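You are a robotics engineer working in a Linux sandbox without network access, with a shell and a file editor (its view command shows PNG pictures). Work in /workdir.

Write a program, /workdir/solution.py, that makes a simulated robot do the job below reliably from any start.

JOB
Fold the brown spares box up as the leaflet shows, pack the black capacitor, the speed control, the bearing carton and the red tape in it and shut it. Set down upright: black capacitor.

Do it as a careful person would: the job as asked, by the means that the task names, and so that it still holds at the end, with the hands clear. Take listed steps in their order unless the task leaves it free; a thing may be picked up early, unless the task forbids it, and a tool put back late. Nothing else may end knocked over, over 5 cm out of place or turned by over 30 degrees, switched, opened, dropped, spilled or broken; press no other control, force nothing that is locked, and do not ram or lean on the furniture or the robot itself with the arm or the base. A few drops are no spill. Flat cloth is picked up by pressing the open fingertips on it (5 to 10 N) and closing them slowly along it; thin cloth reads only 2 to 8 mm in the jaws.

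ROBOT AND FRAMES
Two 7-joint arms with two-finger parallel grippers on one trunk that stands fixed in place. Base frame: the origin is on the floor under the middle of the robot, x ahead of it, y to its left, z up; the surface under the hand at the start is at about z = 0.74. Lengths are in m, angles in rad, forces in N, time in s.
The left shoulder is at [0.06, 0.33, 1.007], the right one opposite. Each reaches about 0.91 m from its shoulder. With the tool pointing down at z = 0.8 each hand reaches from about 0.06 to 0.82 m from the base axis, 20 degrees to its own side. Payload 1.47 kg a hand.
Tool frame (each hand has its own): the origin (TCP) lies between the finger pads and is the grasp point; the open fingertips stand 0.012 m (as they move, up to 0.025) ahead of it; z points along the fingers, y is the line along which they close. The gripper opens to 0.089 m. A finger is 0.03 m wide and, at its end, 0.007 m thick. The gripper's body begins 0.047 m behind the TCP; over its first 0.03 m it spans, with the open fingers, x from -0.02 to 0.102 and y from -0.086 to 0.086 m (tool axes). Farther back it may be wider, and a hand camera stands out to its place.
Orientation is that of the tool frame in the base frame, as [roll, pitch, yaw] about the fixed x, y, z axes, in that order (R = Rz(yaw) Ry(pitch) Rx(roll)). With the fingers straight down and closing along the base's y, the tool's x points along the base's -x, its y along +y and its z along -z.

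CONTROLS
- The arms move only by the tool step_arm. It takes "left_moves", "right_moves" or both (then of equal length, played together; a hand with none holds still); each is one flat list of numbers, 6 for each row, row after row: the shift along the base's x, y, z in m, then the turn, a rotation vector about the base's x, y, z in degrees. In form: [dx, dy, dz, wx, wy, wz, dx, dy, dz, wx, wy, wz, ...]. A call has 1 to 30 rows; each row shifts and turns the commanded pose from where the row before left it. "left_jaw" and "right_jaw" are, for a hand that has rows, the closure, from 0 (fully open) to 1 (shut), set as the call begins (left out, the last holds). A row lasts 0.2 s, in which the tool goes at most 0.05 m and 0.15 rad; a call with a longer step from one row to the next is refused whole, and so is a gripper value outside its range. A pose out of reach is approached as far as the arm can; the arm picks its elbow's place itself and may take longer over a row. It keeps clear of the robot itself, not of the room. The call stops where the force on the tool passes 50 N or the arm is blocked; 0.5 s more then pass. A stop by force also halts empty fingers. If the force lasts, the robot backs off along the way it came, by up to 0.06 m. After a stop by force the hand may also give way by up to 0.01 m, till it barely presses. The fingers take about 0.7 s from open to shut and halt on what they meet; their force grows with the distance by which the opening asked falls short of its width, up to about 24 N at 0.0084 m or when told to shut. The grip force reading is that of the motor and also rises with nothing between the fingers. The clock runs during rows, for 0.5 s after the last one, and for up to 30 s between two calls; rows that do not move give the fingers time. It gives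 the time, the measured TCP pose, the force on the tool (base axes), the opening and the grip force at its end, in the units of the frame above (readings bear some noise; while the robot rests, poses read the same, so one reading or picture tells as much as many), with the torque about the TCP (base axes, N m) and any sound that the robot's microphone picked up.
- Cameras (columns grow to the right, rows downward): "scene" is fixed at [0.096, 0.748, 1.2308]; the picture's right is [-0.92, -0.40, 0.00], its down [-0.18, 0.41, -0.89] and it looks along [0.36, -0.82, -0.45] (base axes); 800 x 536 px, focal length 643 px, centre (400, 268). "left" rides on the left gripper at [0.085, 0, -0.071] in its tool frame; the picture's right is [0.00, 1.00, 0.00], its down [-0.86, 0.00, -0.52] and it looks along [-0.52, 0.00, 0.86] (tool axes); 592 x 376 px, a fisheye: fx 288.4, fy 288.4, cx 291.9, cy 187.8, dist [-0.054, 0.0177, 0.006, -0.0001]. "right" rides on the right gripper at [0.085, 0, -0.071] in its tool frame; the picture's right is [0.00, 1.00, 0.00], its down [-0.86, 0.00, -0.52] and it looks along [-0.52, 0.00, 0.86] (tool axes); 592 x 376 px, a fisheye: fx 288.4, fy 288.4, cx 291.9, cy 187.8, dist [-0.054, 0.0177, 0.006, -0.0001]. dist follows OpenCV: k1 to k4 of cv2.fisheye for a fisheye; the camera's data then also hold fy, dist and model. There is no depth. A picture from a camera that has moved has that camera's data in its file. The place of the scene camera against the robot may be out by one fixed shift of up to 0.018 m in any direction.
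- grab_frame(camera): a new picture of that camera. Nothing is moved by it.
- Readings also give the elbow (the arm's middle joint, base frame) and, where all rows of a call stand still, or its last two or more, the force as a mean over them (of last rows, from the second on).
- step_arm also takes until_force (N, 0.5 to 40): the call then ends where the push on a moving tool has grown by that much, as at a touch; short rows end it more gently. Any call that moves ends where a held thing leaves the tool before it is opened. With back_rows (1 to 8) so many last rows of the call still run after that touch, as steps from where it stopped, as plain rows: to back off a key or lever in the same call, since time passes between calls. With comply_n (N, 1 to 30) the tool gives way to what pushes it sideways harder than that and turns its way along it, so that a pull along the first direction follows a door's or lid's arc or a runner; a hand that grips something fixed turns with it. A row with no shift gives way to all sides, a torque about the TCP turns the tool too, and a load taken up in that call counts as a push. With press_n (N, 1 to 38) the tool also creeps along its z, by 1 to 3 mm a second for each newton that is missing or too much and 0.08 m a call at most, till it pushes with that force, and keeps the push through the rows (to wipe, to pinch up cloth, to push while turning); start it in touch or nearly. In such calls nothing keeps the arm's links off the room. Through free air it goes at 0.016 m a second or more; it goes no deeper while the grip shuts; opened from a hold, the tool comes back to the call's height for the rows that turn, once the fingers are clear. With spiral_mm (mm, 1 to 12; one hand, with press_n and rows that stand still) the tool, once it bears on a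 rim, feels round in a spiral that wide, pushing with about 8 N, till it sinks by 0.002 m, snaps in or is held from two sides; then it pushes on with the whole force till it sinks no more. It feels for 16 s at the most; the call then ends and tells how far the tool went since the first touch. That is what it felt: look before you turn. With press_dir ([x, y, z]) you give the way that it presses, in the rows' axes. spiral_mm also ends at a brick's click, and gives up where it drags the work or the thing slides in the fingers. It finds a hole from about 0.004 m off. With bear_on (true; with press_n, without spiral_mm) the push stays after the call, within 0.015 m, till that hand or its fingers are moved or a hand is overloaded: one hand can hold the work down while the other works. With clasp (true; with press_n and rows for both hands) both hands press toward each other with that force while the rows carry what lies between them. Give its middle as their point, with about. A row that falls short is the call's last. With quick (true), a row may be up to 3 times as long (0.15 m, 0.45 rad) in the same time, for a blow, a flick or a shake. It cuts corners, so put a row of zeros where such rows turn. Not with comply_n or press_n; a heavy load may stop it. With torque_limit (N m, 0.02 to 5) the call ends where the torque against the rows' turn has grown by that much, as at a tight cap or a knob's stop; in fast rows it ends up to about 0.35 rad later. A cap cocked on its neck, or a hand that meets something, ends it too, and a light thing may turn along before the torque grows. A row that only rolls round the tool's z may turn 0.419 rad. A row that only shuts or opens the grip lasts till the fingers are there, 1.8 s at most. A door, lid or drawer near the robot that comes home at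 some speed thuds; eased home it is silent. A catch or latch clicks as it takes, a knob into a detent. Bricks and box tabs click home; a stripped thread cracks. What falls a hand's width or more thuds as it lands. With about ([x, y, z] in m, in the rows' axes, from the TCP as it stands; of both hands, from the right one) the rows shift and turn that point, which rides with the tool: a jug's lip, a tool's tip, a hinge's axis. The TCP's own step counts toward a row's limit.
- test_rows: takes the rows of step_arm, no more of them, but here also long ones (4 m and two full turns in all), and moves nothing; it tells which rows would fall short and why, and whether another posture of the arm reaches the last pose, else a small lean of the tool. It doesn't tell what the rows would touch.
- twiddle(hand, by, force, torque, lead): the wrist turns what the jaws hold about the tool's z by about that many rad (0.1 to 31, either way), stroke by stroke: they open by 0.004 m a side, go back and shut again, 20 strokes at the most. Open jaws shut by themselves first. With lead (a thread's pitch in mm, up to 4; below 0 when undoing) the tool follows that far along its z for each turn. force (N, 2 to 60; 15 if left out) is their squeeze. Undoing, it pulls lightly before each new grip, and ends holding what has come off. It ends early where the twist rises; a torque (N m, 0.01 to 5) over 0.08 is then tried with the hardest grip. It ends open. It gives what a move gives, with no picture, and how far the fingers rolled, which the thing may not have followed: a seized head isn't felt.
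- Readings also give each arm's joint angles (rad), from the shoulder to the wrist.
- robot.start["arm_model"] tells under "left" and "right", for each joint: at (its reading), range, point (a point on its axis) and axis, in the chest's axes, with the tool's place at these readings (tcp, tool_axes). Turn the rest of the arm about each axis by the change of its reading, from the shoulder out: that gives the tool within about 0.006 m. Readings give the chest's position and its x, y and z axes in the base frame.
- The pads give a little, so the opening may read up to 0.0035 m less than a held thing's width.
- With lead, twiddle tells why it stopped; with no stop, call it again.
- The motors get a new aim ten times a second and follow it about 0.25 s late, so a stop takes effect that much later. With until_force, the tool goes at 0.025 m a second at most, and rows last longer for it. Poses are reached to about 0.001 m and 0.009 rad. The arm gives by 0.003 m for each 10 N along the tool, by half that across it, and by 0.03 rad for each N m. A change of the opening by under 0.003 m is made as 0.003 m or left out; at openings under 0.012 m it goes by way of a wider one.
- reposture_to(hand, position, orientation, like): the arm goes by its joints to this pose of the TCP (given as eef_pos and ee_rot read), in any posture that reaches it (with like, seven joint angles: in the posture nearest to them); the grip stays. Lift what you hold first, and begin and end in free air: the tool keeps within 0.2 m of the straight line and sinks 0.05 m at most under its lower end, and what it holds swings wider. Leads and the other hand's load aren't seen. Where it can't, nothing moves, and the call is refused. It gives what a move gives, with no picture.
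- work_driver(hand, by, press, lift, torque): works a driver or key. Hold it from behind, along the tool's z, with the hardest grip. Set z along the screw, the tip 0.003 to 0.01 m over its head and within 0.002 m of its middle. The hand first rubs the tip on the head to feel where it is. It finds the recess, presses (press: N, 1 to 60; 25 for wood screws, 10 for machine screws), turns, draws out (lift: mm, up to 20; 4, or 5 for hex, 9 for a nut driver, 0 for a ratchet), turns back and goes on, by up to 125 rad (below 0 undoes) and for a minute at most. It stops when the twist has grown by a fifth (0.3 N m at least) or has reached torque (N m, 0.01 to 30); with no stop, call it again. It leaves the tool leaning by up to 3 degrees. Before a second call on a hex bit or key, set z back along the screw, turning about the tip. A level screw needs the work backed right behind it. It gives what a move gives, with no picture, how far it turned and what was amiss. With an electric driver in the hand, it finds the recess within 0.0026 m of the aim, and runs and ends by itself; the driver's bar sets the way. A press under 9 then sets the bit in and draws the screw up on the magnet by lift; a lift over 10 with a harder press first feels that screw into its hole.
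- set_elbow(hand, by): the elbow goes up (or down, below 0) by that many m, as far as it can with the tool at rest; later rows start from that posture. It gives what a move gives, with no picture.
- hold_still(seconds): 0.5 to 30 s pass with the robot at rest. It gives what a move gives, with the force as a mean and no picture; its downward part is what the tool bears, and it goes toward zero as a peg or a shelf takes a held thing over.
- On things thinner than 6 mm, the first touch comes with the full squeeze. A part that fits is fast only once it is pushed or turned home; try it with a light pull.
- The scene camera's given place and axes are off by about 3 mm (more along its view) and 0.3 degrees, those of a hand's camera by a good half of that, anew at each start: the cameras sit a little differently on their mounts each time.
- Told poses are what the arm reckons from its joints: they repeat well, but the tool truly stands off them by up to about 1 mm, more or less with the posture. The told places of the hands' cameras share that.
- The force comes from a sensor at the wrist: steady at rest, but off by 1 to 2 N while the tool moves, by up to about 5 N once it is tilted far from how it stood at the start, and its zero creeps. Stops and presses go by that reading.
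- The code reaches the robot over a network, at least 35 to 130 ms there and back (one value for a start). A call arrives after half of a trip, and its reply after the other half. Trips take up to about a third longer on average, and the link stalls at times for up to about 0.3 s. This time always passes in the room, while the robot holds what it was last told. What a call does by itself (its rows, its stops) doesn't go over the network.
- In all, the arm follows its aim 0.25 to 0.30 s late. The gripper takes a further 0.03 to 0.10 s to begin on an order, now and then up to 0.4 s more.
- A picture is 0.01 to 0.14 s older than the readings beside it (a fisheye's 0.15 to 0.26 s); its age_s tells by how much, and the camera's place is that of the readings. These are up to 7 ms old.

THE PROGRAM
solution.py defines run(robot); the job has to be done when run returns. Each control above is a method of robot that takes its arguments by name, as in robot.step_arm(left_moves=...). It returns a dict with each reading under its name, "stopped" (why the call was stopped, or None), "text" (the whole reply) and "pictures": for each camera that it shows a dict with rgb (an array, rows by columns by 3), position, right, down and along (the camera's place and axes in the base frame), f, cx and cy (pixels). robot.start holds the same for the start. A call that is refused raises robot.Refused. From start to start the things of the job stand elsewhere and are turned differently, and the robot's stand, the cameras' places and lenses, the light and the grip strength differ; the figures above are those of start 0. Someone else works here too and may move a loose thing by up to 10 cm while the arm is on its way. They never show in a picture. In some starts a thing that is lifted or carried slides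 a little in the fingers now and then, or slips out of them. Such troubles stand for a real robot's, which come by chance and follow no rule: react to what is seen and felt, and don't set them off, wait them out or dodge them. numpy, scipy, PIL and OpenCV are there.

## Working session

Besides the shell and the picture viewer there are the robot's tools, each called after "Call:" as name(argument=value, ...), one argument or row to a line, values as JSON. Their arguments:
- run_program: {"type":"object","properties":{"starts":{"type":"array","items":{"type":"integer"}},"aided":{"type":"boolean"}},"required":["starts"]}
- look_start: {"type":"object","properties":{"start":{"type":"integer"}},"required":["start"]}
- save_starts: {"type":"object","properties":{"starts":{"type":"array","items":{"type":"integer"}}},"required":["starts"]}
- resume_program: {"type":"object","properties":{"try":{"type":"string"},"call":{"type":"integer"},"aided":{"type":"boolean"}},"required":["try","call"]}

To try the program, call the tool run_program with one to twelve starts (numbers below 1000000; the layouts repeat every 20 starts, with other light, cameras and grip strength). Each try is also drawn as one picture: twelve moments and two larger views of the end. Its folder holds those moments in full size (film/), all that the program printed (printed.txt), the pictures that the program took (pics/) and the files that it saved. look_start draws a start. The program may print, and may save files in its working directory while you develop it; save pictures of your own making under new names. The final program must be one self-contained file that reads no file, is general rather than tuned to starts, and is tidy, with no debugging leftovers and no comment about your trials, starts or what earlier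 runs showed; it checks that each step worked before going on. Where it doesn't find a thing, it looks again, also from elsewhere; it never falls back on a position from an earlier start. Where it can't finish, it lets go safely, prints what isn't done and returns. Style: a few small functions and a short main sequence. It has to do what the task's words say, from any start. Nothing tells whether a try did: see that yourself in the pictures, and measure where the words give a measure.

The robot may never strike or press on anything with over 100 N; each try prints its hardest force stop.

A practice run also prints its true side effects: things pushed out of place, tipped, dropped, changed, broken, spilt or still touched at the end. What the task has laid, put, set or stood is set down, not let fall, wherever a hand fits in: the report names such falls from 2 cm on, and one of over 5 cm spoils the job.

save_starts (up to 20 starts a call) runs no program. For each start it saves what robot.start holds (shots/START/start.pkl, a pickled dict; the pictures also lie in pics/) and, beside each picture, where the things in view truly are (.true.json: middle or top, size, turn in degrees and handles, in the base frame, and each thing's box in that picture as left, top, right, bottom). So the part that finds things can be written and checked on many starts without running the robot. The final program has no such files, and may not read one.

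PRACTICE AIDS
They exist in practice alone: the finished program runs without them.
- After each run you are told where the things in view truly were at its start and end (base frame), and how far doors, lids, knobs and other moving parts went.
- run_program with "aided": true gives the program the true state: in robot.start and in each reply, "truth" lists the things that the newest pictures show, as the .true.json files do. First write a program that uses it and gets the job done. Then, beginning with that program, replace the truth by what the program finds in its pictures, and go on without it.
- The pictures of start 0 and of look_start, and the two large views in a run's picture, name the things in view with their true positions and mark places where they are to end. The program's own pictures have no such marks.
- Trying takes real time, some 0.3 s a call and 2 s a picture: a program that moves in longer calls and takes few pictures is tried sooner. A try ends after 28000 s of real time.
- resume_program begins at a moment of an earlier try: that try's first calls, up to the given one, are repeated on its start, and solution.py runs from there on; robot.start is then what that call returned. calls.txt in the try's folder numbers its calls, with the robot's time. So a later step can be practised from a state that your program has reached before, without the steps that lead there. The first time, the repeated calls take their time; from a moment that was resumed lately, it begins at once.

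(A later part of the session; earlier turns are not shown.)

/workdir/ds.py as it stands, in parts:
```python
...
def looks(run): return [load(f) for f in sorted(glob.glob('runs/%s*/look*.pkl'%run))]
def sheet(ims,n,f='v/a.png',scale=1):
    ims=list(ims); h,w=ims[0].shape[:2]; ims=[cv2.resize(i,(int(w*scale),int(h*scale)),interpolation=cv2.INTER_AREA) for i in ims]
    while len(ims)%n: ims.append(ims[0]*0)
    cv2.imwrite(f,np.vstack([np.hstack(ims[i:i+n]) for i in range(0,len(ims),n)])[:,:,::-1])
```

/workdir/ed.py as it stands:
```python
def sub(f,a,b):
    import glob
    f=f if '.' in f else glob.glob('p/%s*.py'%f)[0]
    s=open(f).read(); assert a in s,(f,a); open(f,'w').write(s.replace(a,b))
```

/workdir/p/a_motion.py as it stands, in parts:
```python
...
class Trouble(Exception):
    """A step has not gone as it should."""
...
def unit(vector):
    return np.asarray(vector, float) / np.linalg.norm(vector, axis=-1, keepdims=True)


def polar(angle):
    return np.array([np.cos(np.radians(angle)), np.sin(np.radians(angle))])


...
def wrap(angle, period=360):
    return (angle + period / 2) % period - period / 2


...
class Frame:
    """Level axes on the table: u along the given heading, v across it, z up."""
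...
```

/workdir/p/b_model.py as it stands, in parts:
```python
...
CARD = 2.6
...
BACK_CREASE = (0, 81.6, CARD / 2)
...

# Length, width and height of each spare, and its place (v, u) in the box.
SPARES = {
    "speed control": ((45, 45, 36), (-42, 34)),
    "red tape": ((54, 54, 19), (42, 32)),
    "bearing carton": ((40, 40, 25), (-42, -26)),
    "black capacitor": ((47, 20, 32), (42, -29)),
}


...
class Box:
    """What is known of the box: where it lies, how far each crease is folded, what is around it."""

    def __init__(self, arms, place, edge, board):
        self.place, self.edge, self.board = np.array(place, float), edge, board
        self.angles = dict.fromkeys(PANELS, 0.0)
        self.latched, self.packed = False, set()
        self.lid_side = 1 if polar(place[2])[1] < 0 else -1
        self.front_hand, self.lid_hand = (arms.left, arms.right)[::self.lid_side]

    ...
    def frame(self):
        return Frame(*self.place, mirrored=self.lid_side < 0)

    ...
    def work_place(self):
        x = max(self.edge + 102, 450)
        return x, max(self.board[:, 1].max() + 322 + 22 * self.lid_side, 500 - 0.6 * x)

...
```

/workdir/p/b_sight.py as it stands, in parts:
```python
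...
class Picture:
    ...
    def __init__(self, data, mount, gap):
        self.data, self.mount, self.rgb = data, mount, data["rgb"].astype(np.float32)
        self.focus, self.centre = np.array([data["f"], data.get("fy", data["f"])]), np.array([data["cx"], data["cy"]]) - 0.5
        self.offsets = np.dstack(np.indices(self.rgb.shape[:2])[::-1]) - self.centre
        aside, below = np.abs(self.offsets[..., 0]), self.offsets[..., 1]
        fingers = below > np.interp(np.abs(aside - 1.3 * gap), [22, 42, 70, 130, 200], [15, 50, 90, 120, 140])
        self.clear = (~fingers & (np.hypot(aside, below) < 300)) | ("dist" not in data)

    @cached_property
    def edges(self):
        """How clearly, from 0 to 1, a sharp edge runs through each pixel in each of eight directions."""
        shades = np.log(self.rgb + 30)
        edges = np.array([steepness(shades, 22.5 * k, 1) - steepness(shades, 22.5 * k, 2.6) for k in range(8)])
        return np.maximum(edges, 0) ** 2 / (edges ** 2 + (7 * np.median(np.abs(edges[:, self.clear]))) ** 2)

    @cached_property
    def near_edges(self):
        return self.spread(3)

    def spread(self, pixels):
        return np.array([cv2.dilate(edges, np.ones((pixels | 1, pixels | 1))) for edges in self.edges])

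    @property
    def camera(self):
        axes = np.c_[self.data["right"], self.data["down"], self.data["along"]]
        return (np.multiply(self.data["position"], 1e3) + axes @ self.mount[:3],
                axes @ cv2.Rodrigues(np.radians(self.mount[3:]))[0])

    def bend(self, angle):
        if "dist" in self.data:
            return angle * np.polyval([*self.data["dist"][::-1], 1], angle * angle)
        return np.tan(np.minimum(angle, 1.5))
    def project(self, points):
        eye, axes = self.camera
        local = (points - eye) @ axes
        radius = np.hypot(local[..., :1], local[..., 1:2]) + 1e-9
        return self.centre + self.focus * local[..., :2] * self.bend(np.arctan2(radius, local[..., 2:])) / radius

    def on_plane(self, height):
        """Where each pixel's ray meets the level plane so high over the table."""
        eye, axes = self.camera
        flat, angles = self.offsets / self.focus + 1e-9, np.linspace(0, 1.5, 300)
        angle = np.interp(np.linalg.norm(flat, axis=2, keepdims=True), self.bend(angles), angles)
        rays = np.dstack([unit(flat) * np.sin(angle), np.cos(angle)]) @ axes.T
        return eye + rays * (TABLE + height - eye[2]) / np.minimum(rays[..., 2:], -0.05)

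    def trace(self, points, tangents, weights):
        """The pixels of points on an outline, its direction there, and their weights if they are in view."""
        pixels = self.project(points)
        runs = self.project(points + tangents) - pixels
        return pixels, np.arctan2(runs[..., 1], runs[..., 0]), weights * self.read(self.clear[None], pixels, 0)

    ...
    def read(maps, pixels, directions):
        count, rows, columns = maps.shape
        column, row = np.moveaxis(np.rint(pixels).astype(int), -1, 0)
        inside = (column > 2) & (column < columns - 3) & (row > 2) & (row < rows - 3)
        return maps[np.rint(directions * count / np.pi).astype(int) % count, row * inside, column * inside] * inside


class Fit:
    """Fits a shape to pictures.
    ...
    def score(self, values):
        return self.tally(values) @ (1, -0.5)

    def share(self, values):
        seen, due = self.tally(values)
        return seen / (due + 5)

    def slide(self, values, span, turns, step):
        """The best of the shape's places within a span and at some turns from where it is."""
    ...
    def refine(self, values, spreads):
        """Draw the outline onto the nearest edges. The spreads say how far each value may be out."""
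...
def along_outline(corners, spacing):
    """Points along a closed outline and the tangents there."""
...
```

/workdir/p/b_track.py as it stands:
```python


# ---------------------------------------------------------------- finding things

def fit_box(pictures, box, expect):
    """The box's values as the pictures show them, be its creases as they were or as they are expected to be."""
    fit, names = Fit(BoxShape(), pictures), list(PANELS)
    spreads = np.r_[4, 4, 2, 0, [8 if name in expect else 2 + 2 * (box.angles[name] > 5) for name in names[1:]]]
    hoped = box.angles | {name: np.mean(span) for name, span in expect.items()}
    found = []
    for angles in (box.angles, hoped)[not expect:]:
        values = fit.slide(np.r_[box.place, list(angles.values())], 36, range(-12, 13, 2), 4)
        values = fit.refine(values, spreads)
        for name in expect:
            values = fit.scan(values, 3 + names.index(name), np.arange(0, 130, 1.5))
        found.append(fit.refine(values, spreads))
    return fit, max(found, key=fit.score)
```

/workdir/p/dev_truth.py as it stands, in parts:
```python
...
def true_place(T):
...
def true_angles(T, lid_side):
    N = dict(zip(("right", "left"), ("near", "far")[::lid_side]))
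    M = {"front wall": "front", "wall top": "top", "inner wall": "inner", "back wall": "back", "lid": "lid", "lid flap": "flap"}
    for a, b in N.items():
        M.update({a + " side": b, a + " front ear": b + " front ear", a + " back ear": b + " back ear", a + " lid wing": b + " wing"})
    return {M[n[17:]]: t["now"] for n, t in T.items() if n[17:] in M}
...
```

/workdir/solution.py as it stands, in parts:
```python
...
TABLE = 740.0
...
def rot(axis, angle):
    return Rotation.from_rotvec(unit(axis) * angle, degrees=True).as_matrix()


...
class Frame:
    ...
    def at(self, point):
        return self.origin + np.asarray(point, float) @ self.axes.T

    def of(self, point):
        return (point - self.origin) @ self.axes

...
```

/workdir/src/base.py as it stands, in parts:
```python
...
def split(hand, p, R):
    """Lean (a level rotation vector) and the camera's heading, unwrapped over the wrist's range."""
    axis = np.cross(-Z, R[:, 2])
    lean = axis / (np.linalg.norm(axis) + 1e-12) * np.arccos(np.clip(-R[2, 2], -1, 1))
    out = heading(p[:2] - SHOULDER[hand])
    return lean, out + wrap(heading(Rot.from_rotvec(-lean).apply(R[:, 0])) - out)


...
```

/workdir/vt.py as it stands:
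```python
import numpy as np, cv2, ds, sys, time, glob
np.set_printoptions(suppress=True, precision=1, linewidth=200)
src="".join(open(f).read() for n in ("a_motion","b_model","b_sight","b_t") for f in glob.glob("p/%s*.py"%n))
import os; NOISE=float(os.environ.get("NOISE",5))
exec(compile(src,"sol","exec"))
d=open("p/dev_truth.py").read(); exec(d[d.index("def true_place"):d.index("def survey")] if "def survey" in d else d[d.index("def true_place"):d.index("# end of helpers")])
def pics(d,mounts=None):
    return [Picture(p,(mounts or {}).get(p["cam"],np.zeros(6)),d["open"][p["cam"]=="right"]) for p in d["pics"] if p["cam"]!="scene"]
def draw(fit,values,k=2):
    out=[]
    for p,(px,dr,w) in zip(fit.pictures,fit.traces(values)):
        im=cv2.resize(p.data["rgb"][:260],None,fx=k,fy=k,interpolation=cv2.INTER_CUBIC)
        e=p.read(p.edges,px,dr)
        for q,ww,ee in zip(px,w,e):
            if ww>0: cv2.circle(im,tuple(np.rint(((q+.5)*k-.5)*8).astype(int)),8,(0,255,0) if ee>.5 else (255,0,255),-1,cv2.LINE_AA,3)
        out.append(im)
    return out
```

```bash
cd /workdir && cat mock.py | head -120
```

```text
"""Offline reach and hand-to-hand clearance check of the planned poses."""
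import sys, numpy as np, lay
from scipy.spatial.transform import Rotation
src = "".join(open("p/%s.py" % n).read() for n in ("a_motion", "b_model", "c_fold", "d_pack", "e_main"))
S = {}; exec(compile(src, "sol", "exec"), S)
SH = {"left": np.array([60, 330, 1007.]), "right": np.array([60, -330, 1007.])}
import kin
wrap = S["wrap"]
def track(h, q, p1, R1):
    lo, hi = kin.M[h]["range"].T
    for it in range(12):
        p, R, J, P = kin.fk(h, q); e = kin.err(p, R, p1 / 1e3, R1)
        if it and np.abs(e).max() < 2e-3: break
        w = np.array([1, 1, 1, .3, .3, .3]); J = J * w[:, None]; e = e * w
        Ji = J.T @ np.linalg.inv(J @ J.T + 1e-5 * np.eye(6)); dq = Ji @ e
        if it == 0:
            g = .3 * (np.maximum(lo + .5 - q, 0) - np.maximum(q - hi + .5, 0)) - .003 * (q - (lo + hi) / 2); dq += g - Ji @ (J @ g)
        q = np.clip(q + dq * min(1, .08 / np.abs(dq).max()), lo, hi)
    return q, np.linalg.norm(e[:3]) * 1e3
def balls(h, q, g):
    p, R, J, P = kin.fk(h, q); p = p * 1e3; P = P * 1e3; W, E = P[4], P[3]; d = np.linalg.norm(W - SH[h])
    L = [((0, s * (g / 2 + 3), 12), 13) for s in (-1, 1)] + [((0, s * (g / 2 + 8), -15), 16) for s in (-1, 1)] + [((0, s * (g / 2 + 22), -50), 20) for s in (-1, 1)]
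    L += [((0, 0, -68), 21), ((85, 0, -75), 20), ((60, 0, -100), 12), ((0, 0, -115), 42), ((0, 0, -160), 46), ((0, 0, -205), 46), ((0, 0, -247), 48)]
    B = [(p + R @ c, r) for c, r in L]
    K = W - J[3:, 4] * 250
    B += [(W + t * (K - W), 46) for t in np.linspace(0, 1, 6)] + [((K + E) / 2, 50)] + [(E + t * (SH[h] - E), 52) for t in np.linspace(0, 1, 6)] + [(SH[h] - [0, 0, z], 64) for z in (0, 70, 140, 210)]
    return np.array([b[0] for b in B]), np.array([b[1] for b in B]), d, E
class Mock:
    class Refused(Exception): pass
    def __init__(s, n):
        st = kin.pickle.load(open("shots/%d/start.pkl" % (n % 20), "rb"))
        s.q = {h: np.array(st[h + "_joint angles"]) for h in SH}
        s.p = {h: kin.fk(h, s.q[h])[0] * 1e3 for h in SH}; s.R = {h: Rotation.from_matrix(kin.fk(h, s.q[h])[1]).as_matrix() for h in SH}
        s.g = {h: 88.8 for h in s.p}; s.t = 0; s.bad = {}
    def reply(s):
        r = dict(stopped=None, text="click", clock=s.t)
        for h in s.p:
            r.update({h + "_eef_pos": s.p[h] / 1e3, h + "_ee_rot": Rotation.from_matrix(s.R[h]).as_euler("xyz"), h + "_contact_force": np.zeros(3), h + "_opening": s.g[h] / 1e3, h + "_elbow": [0, 0, 0], h + "_joint angles": s.q[h]})
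        return r
    def hold_still(s, seconds): s.t += seconds + .5; return s.reply()
    def reposture_to(s, hand, position, orientation, like):
        q = np.array(like, float); s.p[hand] = np.array(position) * 1e3; s.R[hand] = Rotation.from_euler("xyz", orientation).as_matrix()
        for _ in range(4): q, _e = track(hand, q, s.p[hand], s.R[hand])
        if s.t > 15: s.note(hand[0] + "repost", np.abs(q - s.q[hand]).max() * 100)
        s.q[hand] = q; s.t += 3
        return s.reply()
    def note(s, kind, v):
        f = sys._getframe(2)
        while f.f_back.f_code.co_name not in ("perform", "run", "<module>", "attempt"): f = f.f_back
        k = (f.f_code.co_name, kind)
        if v > s.bad.get(k, (-1e9,))[0]: s.bad[k] = (v, f.f_lineno)
    def step_arm(s, **k):
        M = {h: np.reshape(k[h + "_moves"], (-1, 6)) for h in s.p if h + "_moves" in k}
        for h in M:
            if h + "_jaw" in k: s.g[h] = 88.8 * (1 - k[h + "_jaw"])
        B = {h: balls(h, s.q[h], s.g[h]) for h in s.p}
        for i in range(len(next(iter(M.values())))):
            for h, m in M.items():
                assert np.linalg.norm(m[i, :3]) <= .05 and np.radians(np.linalg.norm(m[i, 3:])) <= .15, m[i]
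                s.p[h] = s.p[h] + m[i, :3] * 1e3; s.R[h] = Rotation.from_rotvec(m[i, 3:], degrees=True).as_matrix() @ s.R[h]
                s.q[h], short = track(h, s.q[h], s.p[h], s.R[h]); q = s.q[h]
                B[h] = balls(h, q, s.g[h])
                if short > 3: s.note(h[0] + "SHORT", short)
                if B[h][2] > 635: s.note(h[0] + "far", B[h][2])
                if q[5] < .25: s.note(h[0] + "J6", -q[5] * 100)
                lim = np.minimum(q - kin.M[h]["range"][:, 0], kin.M[h]["range"][:, 1] - q)
                if lim.min() < .15: s.note(h[0] + "lim%d" % (lim.argmin() + 1), -lim.min() * 100)
                if h == "right" and B[h][3][1] < -410: s.note("elbowy", -B[h][3][1])
            D = np.linalg.norm(B["left"][0][:, None] - B["right"][0], axis=2) - B["left"][1][:, None] - B["right"][1]
            if D.min() < 30: s.note("gap", -D.min())
            s.t += .2
        s.t += .5
        return s.reply()
def trial(n):
    T = lay.truth(n); b = T["brown spares box"]
    P = {k: np.r_[np.array(T[k]["centre"][:2]) * 1e3, 752, T[k]["yaw"]] for k in S["SPARES"]}
    board = lay.rect(T["spares board"]) if "spares board" in T else np.array([p[:2] for p in P.values()]) + (0, 60)
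    m = Mock(n); arms = S["Arms"](m)
    S["Hand"].pinch = lambda self, a, b, w: self.jaws((a + b) / 2)
    S["Hand"].hold_down = lambda self, pose, n: self.reach(pose)
    def fs(arms, box, name):
        return P
    S["find_spares"] = fs; S["look_closely"] = lambda *a: P
    box = S["Box"](arms, [*np.array(b["centre"][:2]) * 1e3, b["yaw"] + 90], lay.EDGE[n], board)
    def look():
        arms.withdraw([arms.left, arms.right], *box.place[:2])
    def perform(arms, box, step, *a, expect={}, **k):
        step(arms, box, *a)
        nm = step.__name__
        if nm == "push_to_edge": box.place = np.array([box.edge + 143.5 - box.wanted_overhang, box.place[1] + (15 if wrap(box.place[2] + 90, 180) < 0 else 0), -90 * box.lid_side + .3 * wrap(box.place[2] + 90, 180)]); print("dodge", S["dodge"](box.rightward), end=" ")
        if nm == "move_to_work_place": box.place[:] = *box.work_place, -90 * box.lid_side
        if nm == "move_to_middle": box.place[:] = max(box.edge + 108, 460), max(box.board[:, 1].max() + 195, 155), 14 - 90 * box.lid_side
        box.angles.update({k: np.mean(v) for k, v in expect.items()})
        box.angles.update({"raise_back": {"back": a[0] * .42 if a and nm == "raise_back" else 0}, "fold_flap": {"back": 5}, "crease_lid": {"back": 47, "lid": 26}, "tuck_wings": {"lid": 63}}.get(nm, {}))
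        look()
    S["perform"] = perform
    for h in (arms.left, arms.right): h.straighten(h.view(500, 120))
    look()
    S["fold"](arms, box)
    for k in S["SPARES"]: perform(arms, box, S["pack"], k)
    S["shut"](arms, box)
    print(n, np.round(box.work_place), "%ds" % m.t, "; ".join("%s:%d %s %d" % (k[0][-9:], v[1], k[1], -v[0] if k[1] == "gap" or k[1][1] in "Jl" and k[1] != "elbowy" else v[0]) for k, v in m.bad.items()))
if __name__ == "__main__":
  for n in map(int, sys.argv[1:]) if sys.argv[1:] else range(20): trial(n)
```

```bash
cd /workdir && python3 - <<'EOF'
from ed import sub
sub('b_sight','''    @property
    def camera(self):''','''    @cached_property
    def colours(self):
        """A mask for each colour. The table's wood tells the tint and the brightness of the light."""
        red, green, blue = np.log(cv2.blur(self.rgb, (3, 3)) + 8).transpose(2, 0, 1)
        warmth, rosiness, light = red - blue, red + blue - 2 * green, np.maximum(red, blue)
        wood = self.clear & (warmth > 0.36) & (warmth < 0.8) & (rosiness < 0.2)
        warmth, rosiness, light = (part - np.median(part[wood]) for part in (warmth, rosiness, light))
        grey = (np.abs(warmth + 0.47) < 0.17) & (rosiness < 0.25)
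        masks = {"brown": (np.abs(warmth) < 0.24) & (rosiness < 0.25), "red": rosiness > 0.4,
                 "orange": (warmth > 0.24) & (rosiness < 0.4) & (light > -0.7), "blue": (warmth < -0.6) & (light < -0.2),
                 "white": grey & (light > -0.4), "black": (grey & (light < -0.35)) | (light < -1.5)}
        return {colour: mask & self.clear for colour, mask in masks.items()}

    @property
    def camera(self):''')
s=open('p/b_sight.py').read()
a=s.index('    def on_plane'); b=s.index('    def trace(')
s=s[:a]+s[b:]
s+='''

class BlockShape:
    """The edges of a block or a drum. Its values are x, y, heading and how high it stands over the table."""

    def __init__(self, size, drum=False):
        corners = np.array([polar(angle) for angle in range(0, 360, 10)] if drum else [(1, 1), (-1, 1), (-1, -1), (1, -1)])
        corners = np.c_[corners * size[:2] / 2, np.zeros(len(corners))]
        rim, runs = along_outline(corners, 5)
        posts = [(corner + z * Z, Z, corner * X, corner * Y) for corner in corners for z in np.arange(3, size[2], 5) if not drum]
        top = [(point + size[2] * Z, run, Z, Z) for point, run in zip(rim, runs)]
        foot = [(point, run, np.cross(run, Z), -Z) for point, run in zip(rim, runs)]
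        self.parts = np.swapaxes(top + foot + posts, 0, 1)

    def __call__(self, values, eye):
        points, tangents, *faces = self.parts @ rot(Z, -values[2])
        points = points + (*values[:2], TABLE + values[3])
        sights = unit(eye - points)
        return points, tangents, (np.vecdot(faces, sights) > 0).any(0) * np.linalg.norm(np.cross(tangents, sights), axis=1)
'''
open('p/b_sight.py','w').write(s)
sub('b_model','''# Length, width and height of each spare, and its place (v, u) in the box.
SPARES = {
    "speed control": ((45, 45, 36), (-42, 34)),
    "red tape": ((54, 54, 19), (42, 32)),
    "bearing carton": ((40, 40, 25), (-42, -26)),
    "black capacitor": ((47, 20, 32), (42, -29)),
}
''','''# Each thing's colour, and its length, width and height as it stands and as it may come to lie.
LOOKS = {
    "board": ("blue", [(170, 200, 12)]),
    "red tape": ("red", [(54, 54, 19)]),
    "bearing carton": ("orange", [(40, 40, 25), (40, 25, 40)]),
    "speed control": ("white", [(45, 45, 24)]),
    "black capacitor": ("black", [(47, 20, 32), (47, 32, 20), (32, 20, 47)]),
}
# Each spare's place (v, u) in the box.
SPARES = {"speed control": (-42, 34), "red tape": (42, 32), "bearing carton": (-42, -26), "black capacitor": (42, -29)}


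class Thing:
    """A thing as it was seen: its frame, how high it stands over the table, and its size."""

    def __init__(self, values, size):
        self.frame, self.foot, self.size = Frame(*values[:3]), values[3], size
        self.corners = self.frame.at([(v * size[1] / 2, u * size[0] / 2, 0) for v in (-1, 1) for u in (-1, 1)])

    def distance(self, points):
        """How far points keep from it, seen from above."""
        return np.linalg.norm(np.maximum(np.abs(self.frame.of(points)[..., 1::-1]) - np.divide(self.size[:2], 2), 0), axis=-1)
''')
sub('b_model','''    @property
    def ease(self):''','''    def ground(self, points):
        """How high a thing at these points would stand: on the board, the tray's floor, the open lid or the table."""
        v, u, _ = np.moveaxis(self.frame.of(points), -1, 0)
        on_card = (np.abs(v) < 97) & (u > -81) & (u < 280)
        card = CARD + np.maximum(u - BACK_CREASE[1], 0) * polar(self.angles["back"])[1]
        return np.where(on_card, card, 12.0 * (self.board.distance(points) == 0) if self.board else 0.0)

    @property
    def ease(self):''')
sub('b_model','self.board[:, 1].max()','self.board.corners[:, 1].max()')
sub('c_','box.board[:, 1].max()','box.board.corners[:, 1].max()')
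sub('b_model','''    def __init__(self, arms, place, edge, board):
        self.place, self.edge, self.board = np.array(place, float), edge, board''','''    def __init__(self, arms, place, edge):
        self.place, self.edge, self.board = place, edge, None''')
EOF
cat >> p/b_track.py <<'EOF'


def colour_share(pictures, points, *colours):
    """In what share of the pictures that show them the points have one of these colours."""
    views = [(picture, picture.project(points)) for picture in pictures]
    votes = sum(1.0 * picture.read(picture.colours[colour][None], pixels, 0) for picture, pixels in views for colour in colours)
    return votes / np.maximum(sum(1.0 * picture.read(picture.clear[None], pixels, 0) for picture, pixels in views), 1)


def find_edge(pictures):
    """The x at which the table begins."""
    grid = np.mgrid[190:520, -400:500:5, TABLE:TABLE + 1].T[0]
    rise = np.correlate(colour_share(pictures, grid, "brown").mean(0), np.repeat([-1 / 12, 1 / 12], 12))
    if rise.max() < 0.15:
        raise Trouble("the table's edge is not to be seen")
    return grid[0, rise.argmax() + 12, 0]


def find_thing(pictures, box, name, others=()):
    """The thing whose outline fits best round a patch of its colour, or None."""
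    colour, sizes = LOOKS[name]
    grid = np.mgrid[box.edge - 40:820:4, -540:520:4, :1].T[0]
    feet, width = box.ground(grid) * (name != "board"), int(np.mean(sizes[0][:2]) / 5)
    grid[..., 2] = TABLE + feet + 0.7 * sizes[0][2]
    patches = cv2.blur(colour_share(pictures, grid, colour), (width, width))
    patches *= np.minimum(2 * cv2.blur(colour_share(pictures, grid, "brown", "blue"), (3 * width, 3 * width)), 1)
    for other in others:
        patches[other.distance(grid) < 5] = 0
    found = []
    for _ in range(3):
        peak = np.unravel_index(patches.argmax(), patches.shape)
        for size in sizes if patches[peak] > 0.2 else ():
            fit = Fit(BlockShape(size, drum=name == "red tape"), pictures)
            values = fit.slide(np.r_[grid[peak][:2], 0, feet[peak]], width + 8, range(-90, 90, 2 + 40 // width), 2 + width // 15)
            values = fit.refine(values, np.array([3, 3, 4, 4]))
            if DEBUG: print("   ", name, size, values, "%.2f %.2f %.1f" % (fit.share(values), patches[peak], fit.score(values)))
            if fit.share(values) > 0.55:
                found.append((fit.share(values) + 0.3 * patches[peak], Thing(values, size)))
        patches[np.linalg.norm(grid - grid[peak], axis=2) < 6 * width] = 0
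    return max(found, key=lambda candidate: candidate[0], default=(0, None))[1]
EOF
cat > vitem.py <<'EOF'
exec(open("vt.py").read())
from types import SimpleNamespace as NS
DEBUG=os.environ.get("D")
for r,edge in [(a.split(":")[0],int(a.split(":")[1])) for a in sys.argv[1:]]:
    box=None; T={}
    for k,d in enumerate(ds.looks(r)):
        T.update(d["truth"])
        if "brown spares box" in d["truth"] and len(d["pics"])>1:
            tp=true_place(d["truth"])
            if box is None: box=Box(NS(left=0,right=1),tp,edge)
            box.place=tp; box.angles.update(true_angles(d["truth"],box.lid_side))
        if DEBUG and k not in (0,int(DEBUG)): continue
        if not (d["tag"] in ("survey","board","pack") or d["tag"].startswith("close")): continue
        P=pics(d); t=time.time(); out=[]
        if k==0:
            box.board=find_thing(P,box,"board"); print("edge",find_edge(P),edge,"board",box.board and (box.board.frame.origin,round(box.board.frame.yaw),round(box.board.foot)),T.get("spares board",{}).get("centre"))
        F={}
        for n in list(LOOKS)[1:]:
            th=find_thing(P,box,n,F.values()); tt=T[n]
            if th:
                F[n]=th; out.append("%s %.1f,%.1f z%.0f y%.0f%s"%(n.split()[1][:4],*(th.frame.origin-np.array(tt["centre"])*1e3)[:2],th.foot+740-tt["foot_top_z"][0]*1e3,wrap(th.frame.yaw-tt["yaw"],180 if "cap" in n else 90)*("tape" not in n),"" if th.size==LOOKS[n][1][0] else " LYING"))
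        print(k,d["tag"][-8:],"%.0fs"%(time.time()-t)," | ".join(out))
EOF
export OMP_NUM_THREADS=1 OPENBLAS_NUM_THREADS=1; (python3 vitem.py 052_start12:385 052_start0:285 052_start15:290 > /tmp/a.txt 2>&1 & python3 vitem.py 051_start4:450 052_start6:450 046_start14:230 > /tmp/b.txt 2>&1; wait); cat /tmp/a.txt /tmp/b.txt
```

```text
edge 383.0 385 board (array([ 491. , -247.8,  740. ]), -13, 0) [0.49, -0.247, 0.746]
0 survey 4s tape 1.3,0.9 z3 y0 | cart 0.9,-0.4 z2 y0 | capa -0.4,-1.7 z2 y5
18 board 2s tape 0.8,-0.2 z1 y-0 | cart 1.3,-0.5 z-0 y-1 | cont 0.9,-1.0 z-1 y0 | capa 1.1,-1.8 z-1 y1
19  control 2s cart 0.7,0.9 z-2 y-0 | cont 0.3,-0.1 z-3 y0
20 pack 4s tape -1.6,-18.2 z-2 y-0 | cart 0.7,0.2 z0 y-1 | cont -0.7,-0.3 z-2 y-0 | capa 0.8,-1.5 z-0 y-2
21 board 2s cart 1.3,0.4 z0 y-1 | cont 0.1,-0.4 z-2 y-0 | capa 0.7,-1.4 z-0 y-2
22 red tape 2s tape 1.4,0.5 z0 y0 | cart 1.0,0.2 z-2 y0
23 pack 3s tape 0.1,-0.5 z1 y-0 | cart 0.7,0.0 z-0 y-1 | cont -0.3,0.1 z0 y-1 | capa 0.4,-1.1 z-0 y-2
24 board 2s tape 1.2,-0.4 z-2 y-0 | cart 2.2,0.5 z1 y-1 | cont 1.1,0.1 z-2 y-0 | capa 0.8,-1.5 z-0 y-3
25 g carton 1s cart 0.2,1.6 z-0 y0
26 pack 3s tape -0.4,-0.9 z0 y-0 | cart -0.7,-1.5 z-1 y-0 | cont -1.0,-0.5 z-0 y-0 | capa 0.4,-1.6 z-1 y-2
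27 board 2s tape 0.3,-0.1 z-2 y0 | cart 0.2,-1.7 z-1 y-0 | cont 0.2,0.3 z-2 y-1 | capa 0.9,-1.6 z-0 y-2
28 apacitor 1s capa 0.1,-1.0 z-2 y-1
29 pack 3s tape -0.7,-0.9 z-1 y-0 | cart -1.0,-1.3 z-2 y-0 | cont -1.0,-1.4 z-1 y-1 | capa -1.5,-1.1 z-2 y0
edge 286.0 285 board (array([ 476.8, -303.9,  740. ]), -54, 0) [0.478, -0.303, 0.746]
0 survey 4s tape -0.9,1.3 z0 y-0 | cart 0.7,0.4 z5 y1 | cont -1.7,-0.6 z-3 y0 | capa -1.8,-1.0 z3 y8
edge 287.0 290 board (array([ 438., -286.,  740.]), 18, -2) [0.435, -0.283, 0.746]
0 survey 6s tape 0.9,-3.0 z-2 y-0 | cart 3.1,-3.8 z-1 y1 | cont 1.6,-3.4 z-1 y0 | capa 0.3,3.6 z1 y8
edge 433.0 450 board (array([ 633.4, -149.8,  740. ]), 64, 0) None
0 survey 4s tape -1.2,1.9 z5 y0 | cart -2.4,-0.0 z1 y0 | cont -1.6,-1.8 z-1 y2 | capa 0.3,-1.0 z1 y3
13 board 1s tape -2.6,-0.9 z2 y0 | cart -3.1,-0.2 z2 y0 | cont -2.4,-0.9 z-0 y1 | capa -3.3,-0.5 z-2 y3
14  control 1s tape -3.1,-2.1 z1 y-0 | cont -2.2,-2.3 z0 y1 | capa -4.4,-0.9 z-2 y0
15 pack 4s tape -1.8,-0.2 z2 y0 | cart -1.8,-0.4 z1 y-0 | cont -2.5,0.1 z2 y1 | capa -0.4,1.2 z1 y2
16 board 2s tape -2.5,-0.8 z2 y0 | cart -2.7,-0.1 z1 y0 | cont -2.4,-0.5 z0 y1 | capa -1.9,-1.6 z-1 y2 LYING
17 red tape 1s tape -2.2,-1.2 z2 y0 | cart -2.6,-1.0 z0 y0 | cont -2.0,-2.1 z-1 y0 | capa -1.6,-2.3 z-1 y3
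18 pack 4s tape -1.3,0.0 z1 y0 | cart -1.8,-0.2 z1 y-0 | cont -2.4,0.3 z2 y1 | capa -0.1,1.8 z1 y2
19 board 2s tape -2.7,-0.0 z-0 y-0 | cart -2.7,0.0 z1 y0 | cont -2.3,-0.5 z0 y-0 | capa -0.0,0.1 z1 y2 LYING
20 g carton 2s tape -3.8,-1.5 z-0 y0 | cart -2.4,-1.3 z2 y0 | capa -5.2,-1.5 z-2 y-2
21 pack 3s tape -1.5,-0.0 z1 y0 | cart -0.5,0.5 z1 y-4 | cont -2.4,0.1 z2 y1 | capa -0.1,1.2 z1 y2
22 board 2s tape -2.8,0.0 z-0 y-0 | cont -2.3,-0.6 z0 y1 | capa -1.5,0.8 z-1 y2
23 apacitor 1s tape -2.3,-2.2 z1 y0 | capa -4.6,-2.4 z-1 y-7
24 pack 4s tape -1.3,-0.2 z1 y0 | cart -0.4,0.2 z1 y-3 | cont -2.2,0.1 z2 y1 | capa -2.4,0.3 z1 y1
edge 433.0 450 board (array([ 624.9, -339. ,  740. ]), -18, 1) [0.626, -0.336, 0.746]
0 survey 4s tape -1.3,-4.1 z1 y0 | cart -0.9,-3.1 z0 y-1 | capa -1.0,-4.7 z-0 y1
edge 238.0 230 board (array([ 480.2, -291.3,  740. ]), 16, -3) [0.479, -0.288, 0.746]
0 survey 6s tape 1.6,-2.1 z-1 y0 | cart 1.3,-1.6 z1 y-1 | cont 1.7,-2.5 z-1 y-0 | capa 2.1,-1.5 z-1 y-0
```

```bash
cd /workdir && export OMP_NUM_THREADS=1; D=21 python3 vitem.py 052_start12:385 | cut -c1-120; python3 - <<'EOF'
exec(open("vt.py").read())
for r in ('052_start12','051_start4','052_start6','052_start0','052_start15','046_start14'):
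    print(r,find_edge(pics(ds.looks(r)[0])),find_edge(pics(ds.looks(r)[1])))
ims=[]
C={"brown":(120,90,50),"red":(255,0,0),"orange":(255,160,0),"blue":(0,0,255),"white":(255,255,255),"black":(0,255,0)}
for r,k,c in (('052_start12',0,1),('052_start6',0,1),('051_start4',16,0),('052_start12',21,0)):
    p=pics(ds.looks(r)[k])[c]; im=np.zeros_like(p.data["rgb"])
    for n,m in p.colours.items(): im[m]=C[n]
    ims+=[p.data["rgb"],im]
ds.sheet(ims,4,scale=.8)
EOF
```

```text
    board (170, 200, 12) [ 491.  -247.8  -12.5   -0.3] 0.89 0.57 56.0
edge 383.0 385 board (array([ 491. , -247.8,  740. ]), -13, 0) [0.49, -0.247, 0.746]
    red tape (54, 54, 19) [ 521.3 -306.1  -90.    15.1] 0.82 0.64 14.1
    red tape (54, 54, 19) [ 510.4 -324.6  -84.     8.9] 0.43 0.28 0.1
    bearing carton (40, 40, 25) [ 460.9 -189.4   -4.8   13.8] 0.87 0.95 21.9
    bearing carton (40, 25, 40) [ 459.6 -181.8   -6.2   12.1] 0.66 0.95 10.7
    speed control (45, 45, 24) [ 454.  -527.2   84.5    0.4] 0.21 1.00 -6.1
    speed control (45, 45, 24) [ 536.  -527.1    0.1    0.2] 0.21 1.00 -6.2
    speed control (45, 45, 24) [ 612.1 -527.1    5.     0.2] 0.25 1.00 -5.2
    black capacitor (47, 20, 32) [ 436.6 -292.7   -3.2   13.9] 0.77 0.97 15.8
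    black capacitor (47, 32, 20) [ 436.8 -305.5    5.    14.1] 0.61 0.97 8.3
    black capacitor (32, 20, 47) [ 442.8 -293.9  -10.3   13.5] 0.59 0.97 6.2
    black capacitor (47, 20, 32) [ 563.8 -258.    78.1   11.4] 0.47 0.69 1.4
    black capacitor (47, 32, 20) [ 538.2 -258.1   28.5   13.8] 0.45 0.69 0.4
    black capacitor (32, 20, 47) [ 563.1 -257.    78.4   10.1] 0.43 0.69 0.3
    black capacitor (47, 20, 32) [393.2 -96.   86.8  -0.6] 0.28 0.64 -8.5
    black capacitor (47, 32, 20) [370.9 -88.1  86.5  -0.1] 0.24 0.64 -9.6
    black capacitor (32, 20, 47) [398.6 -85.4 -89.5  -1.2] 0.25 0.64 -10.0
0 survey 6s tape 1.3,0.9 z3 y0 | cart 0.9,-0.4 z2 y0 | capa -0.4,-1.7 z2 y5
    red tape (54, 54, 19) [ 522.2 -292.    84.    12.1] 0.49 0.90 2.2
    red tape (54, 54, 19) [ 519.2 -325.2   78.    10.4] 0.55 0.39 3.8
    bearing carton (40, 40, 25) [ 461.3 -188.6   -6.2   12.4] 0.79 0.89 11.7
    bearing carton (40, 25, 40) [ 463.2 -184.5   -5.8   12.9] 0.76 0.89 10.7
    bearing carton (40, 40, 25) [554.5 119.1  85.2   3.9] 0.39 0.20 -1.2
    bearing carton (40, 25, 40) [561.6 137.7  86.9   2.8] 0.46 0.20 1.4
    speed control (45, 45, 24) [520.1 172.6   1.7   1.4] 0.77 0.91 12.2
    speed control (45, 45, 24) [374.  321.1 -89.6   0.1] 0.27 0.90 -6.0
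    speed control (45, 45, 24) [341.8 196.5 -89.6  -0.3] 0.39 0.78 -0.9
    black capacitor (47, 20, 32) [ 437.7 -292.4  -10.4   11.7] 0.74 1.00 9.4
    black capacitor (47, 32, 20) [ 439.5 -282.2  -11.6   12.5] 0.54 1.00 3.8
    black capacitor (32, 20, 47) [ 448.6 -276.2  -17.4   12.2] 0.51 1.00 2.7
    black capacitor (47, 20, 32) [329.6  52.8  -8.9   1.5] 0.41 0.89 0.5
    black capacitor (47, 32, 20) [331.2  66.5 -91.4  -0.3] 0.42 0.89 1.0
    black capacitor (32, 20, 47) [330.9  52.8  -9.4   0.2] 0.50 0.89 2.5
    black capacitor (47, 20, 32) [379.   84.3 -66.1   0.1] 0.31 0.73 -2.5
    black capacitor (47, 32, 20) [368.7  84.  -66.5   0.2] 0.37 0.73 -0.9
    black capacitor (32, 20, 47) [368.8  79.3  30.    0.1] 0.43 0.73 0.9
21 board 2s cart 1.3,0.4 z0 y-1 | cont 0.1,-0.4 z-2 y-0 | capa 0.7,-1.4 z-0 y-2
052_start12 383.0 383.0
051_start4 433.0 433.0
052_start6 433.0 434.0
052_start0 286.0 283.0
052_start15 287.0 287.0
046_start14 238.0 238.0
```

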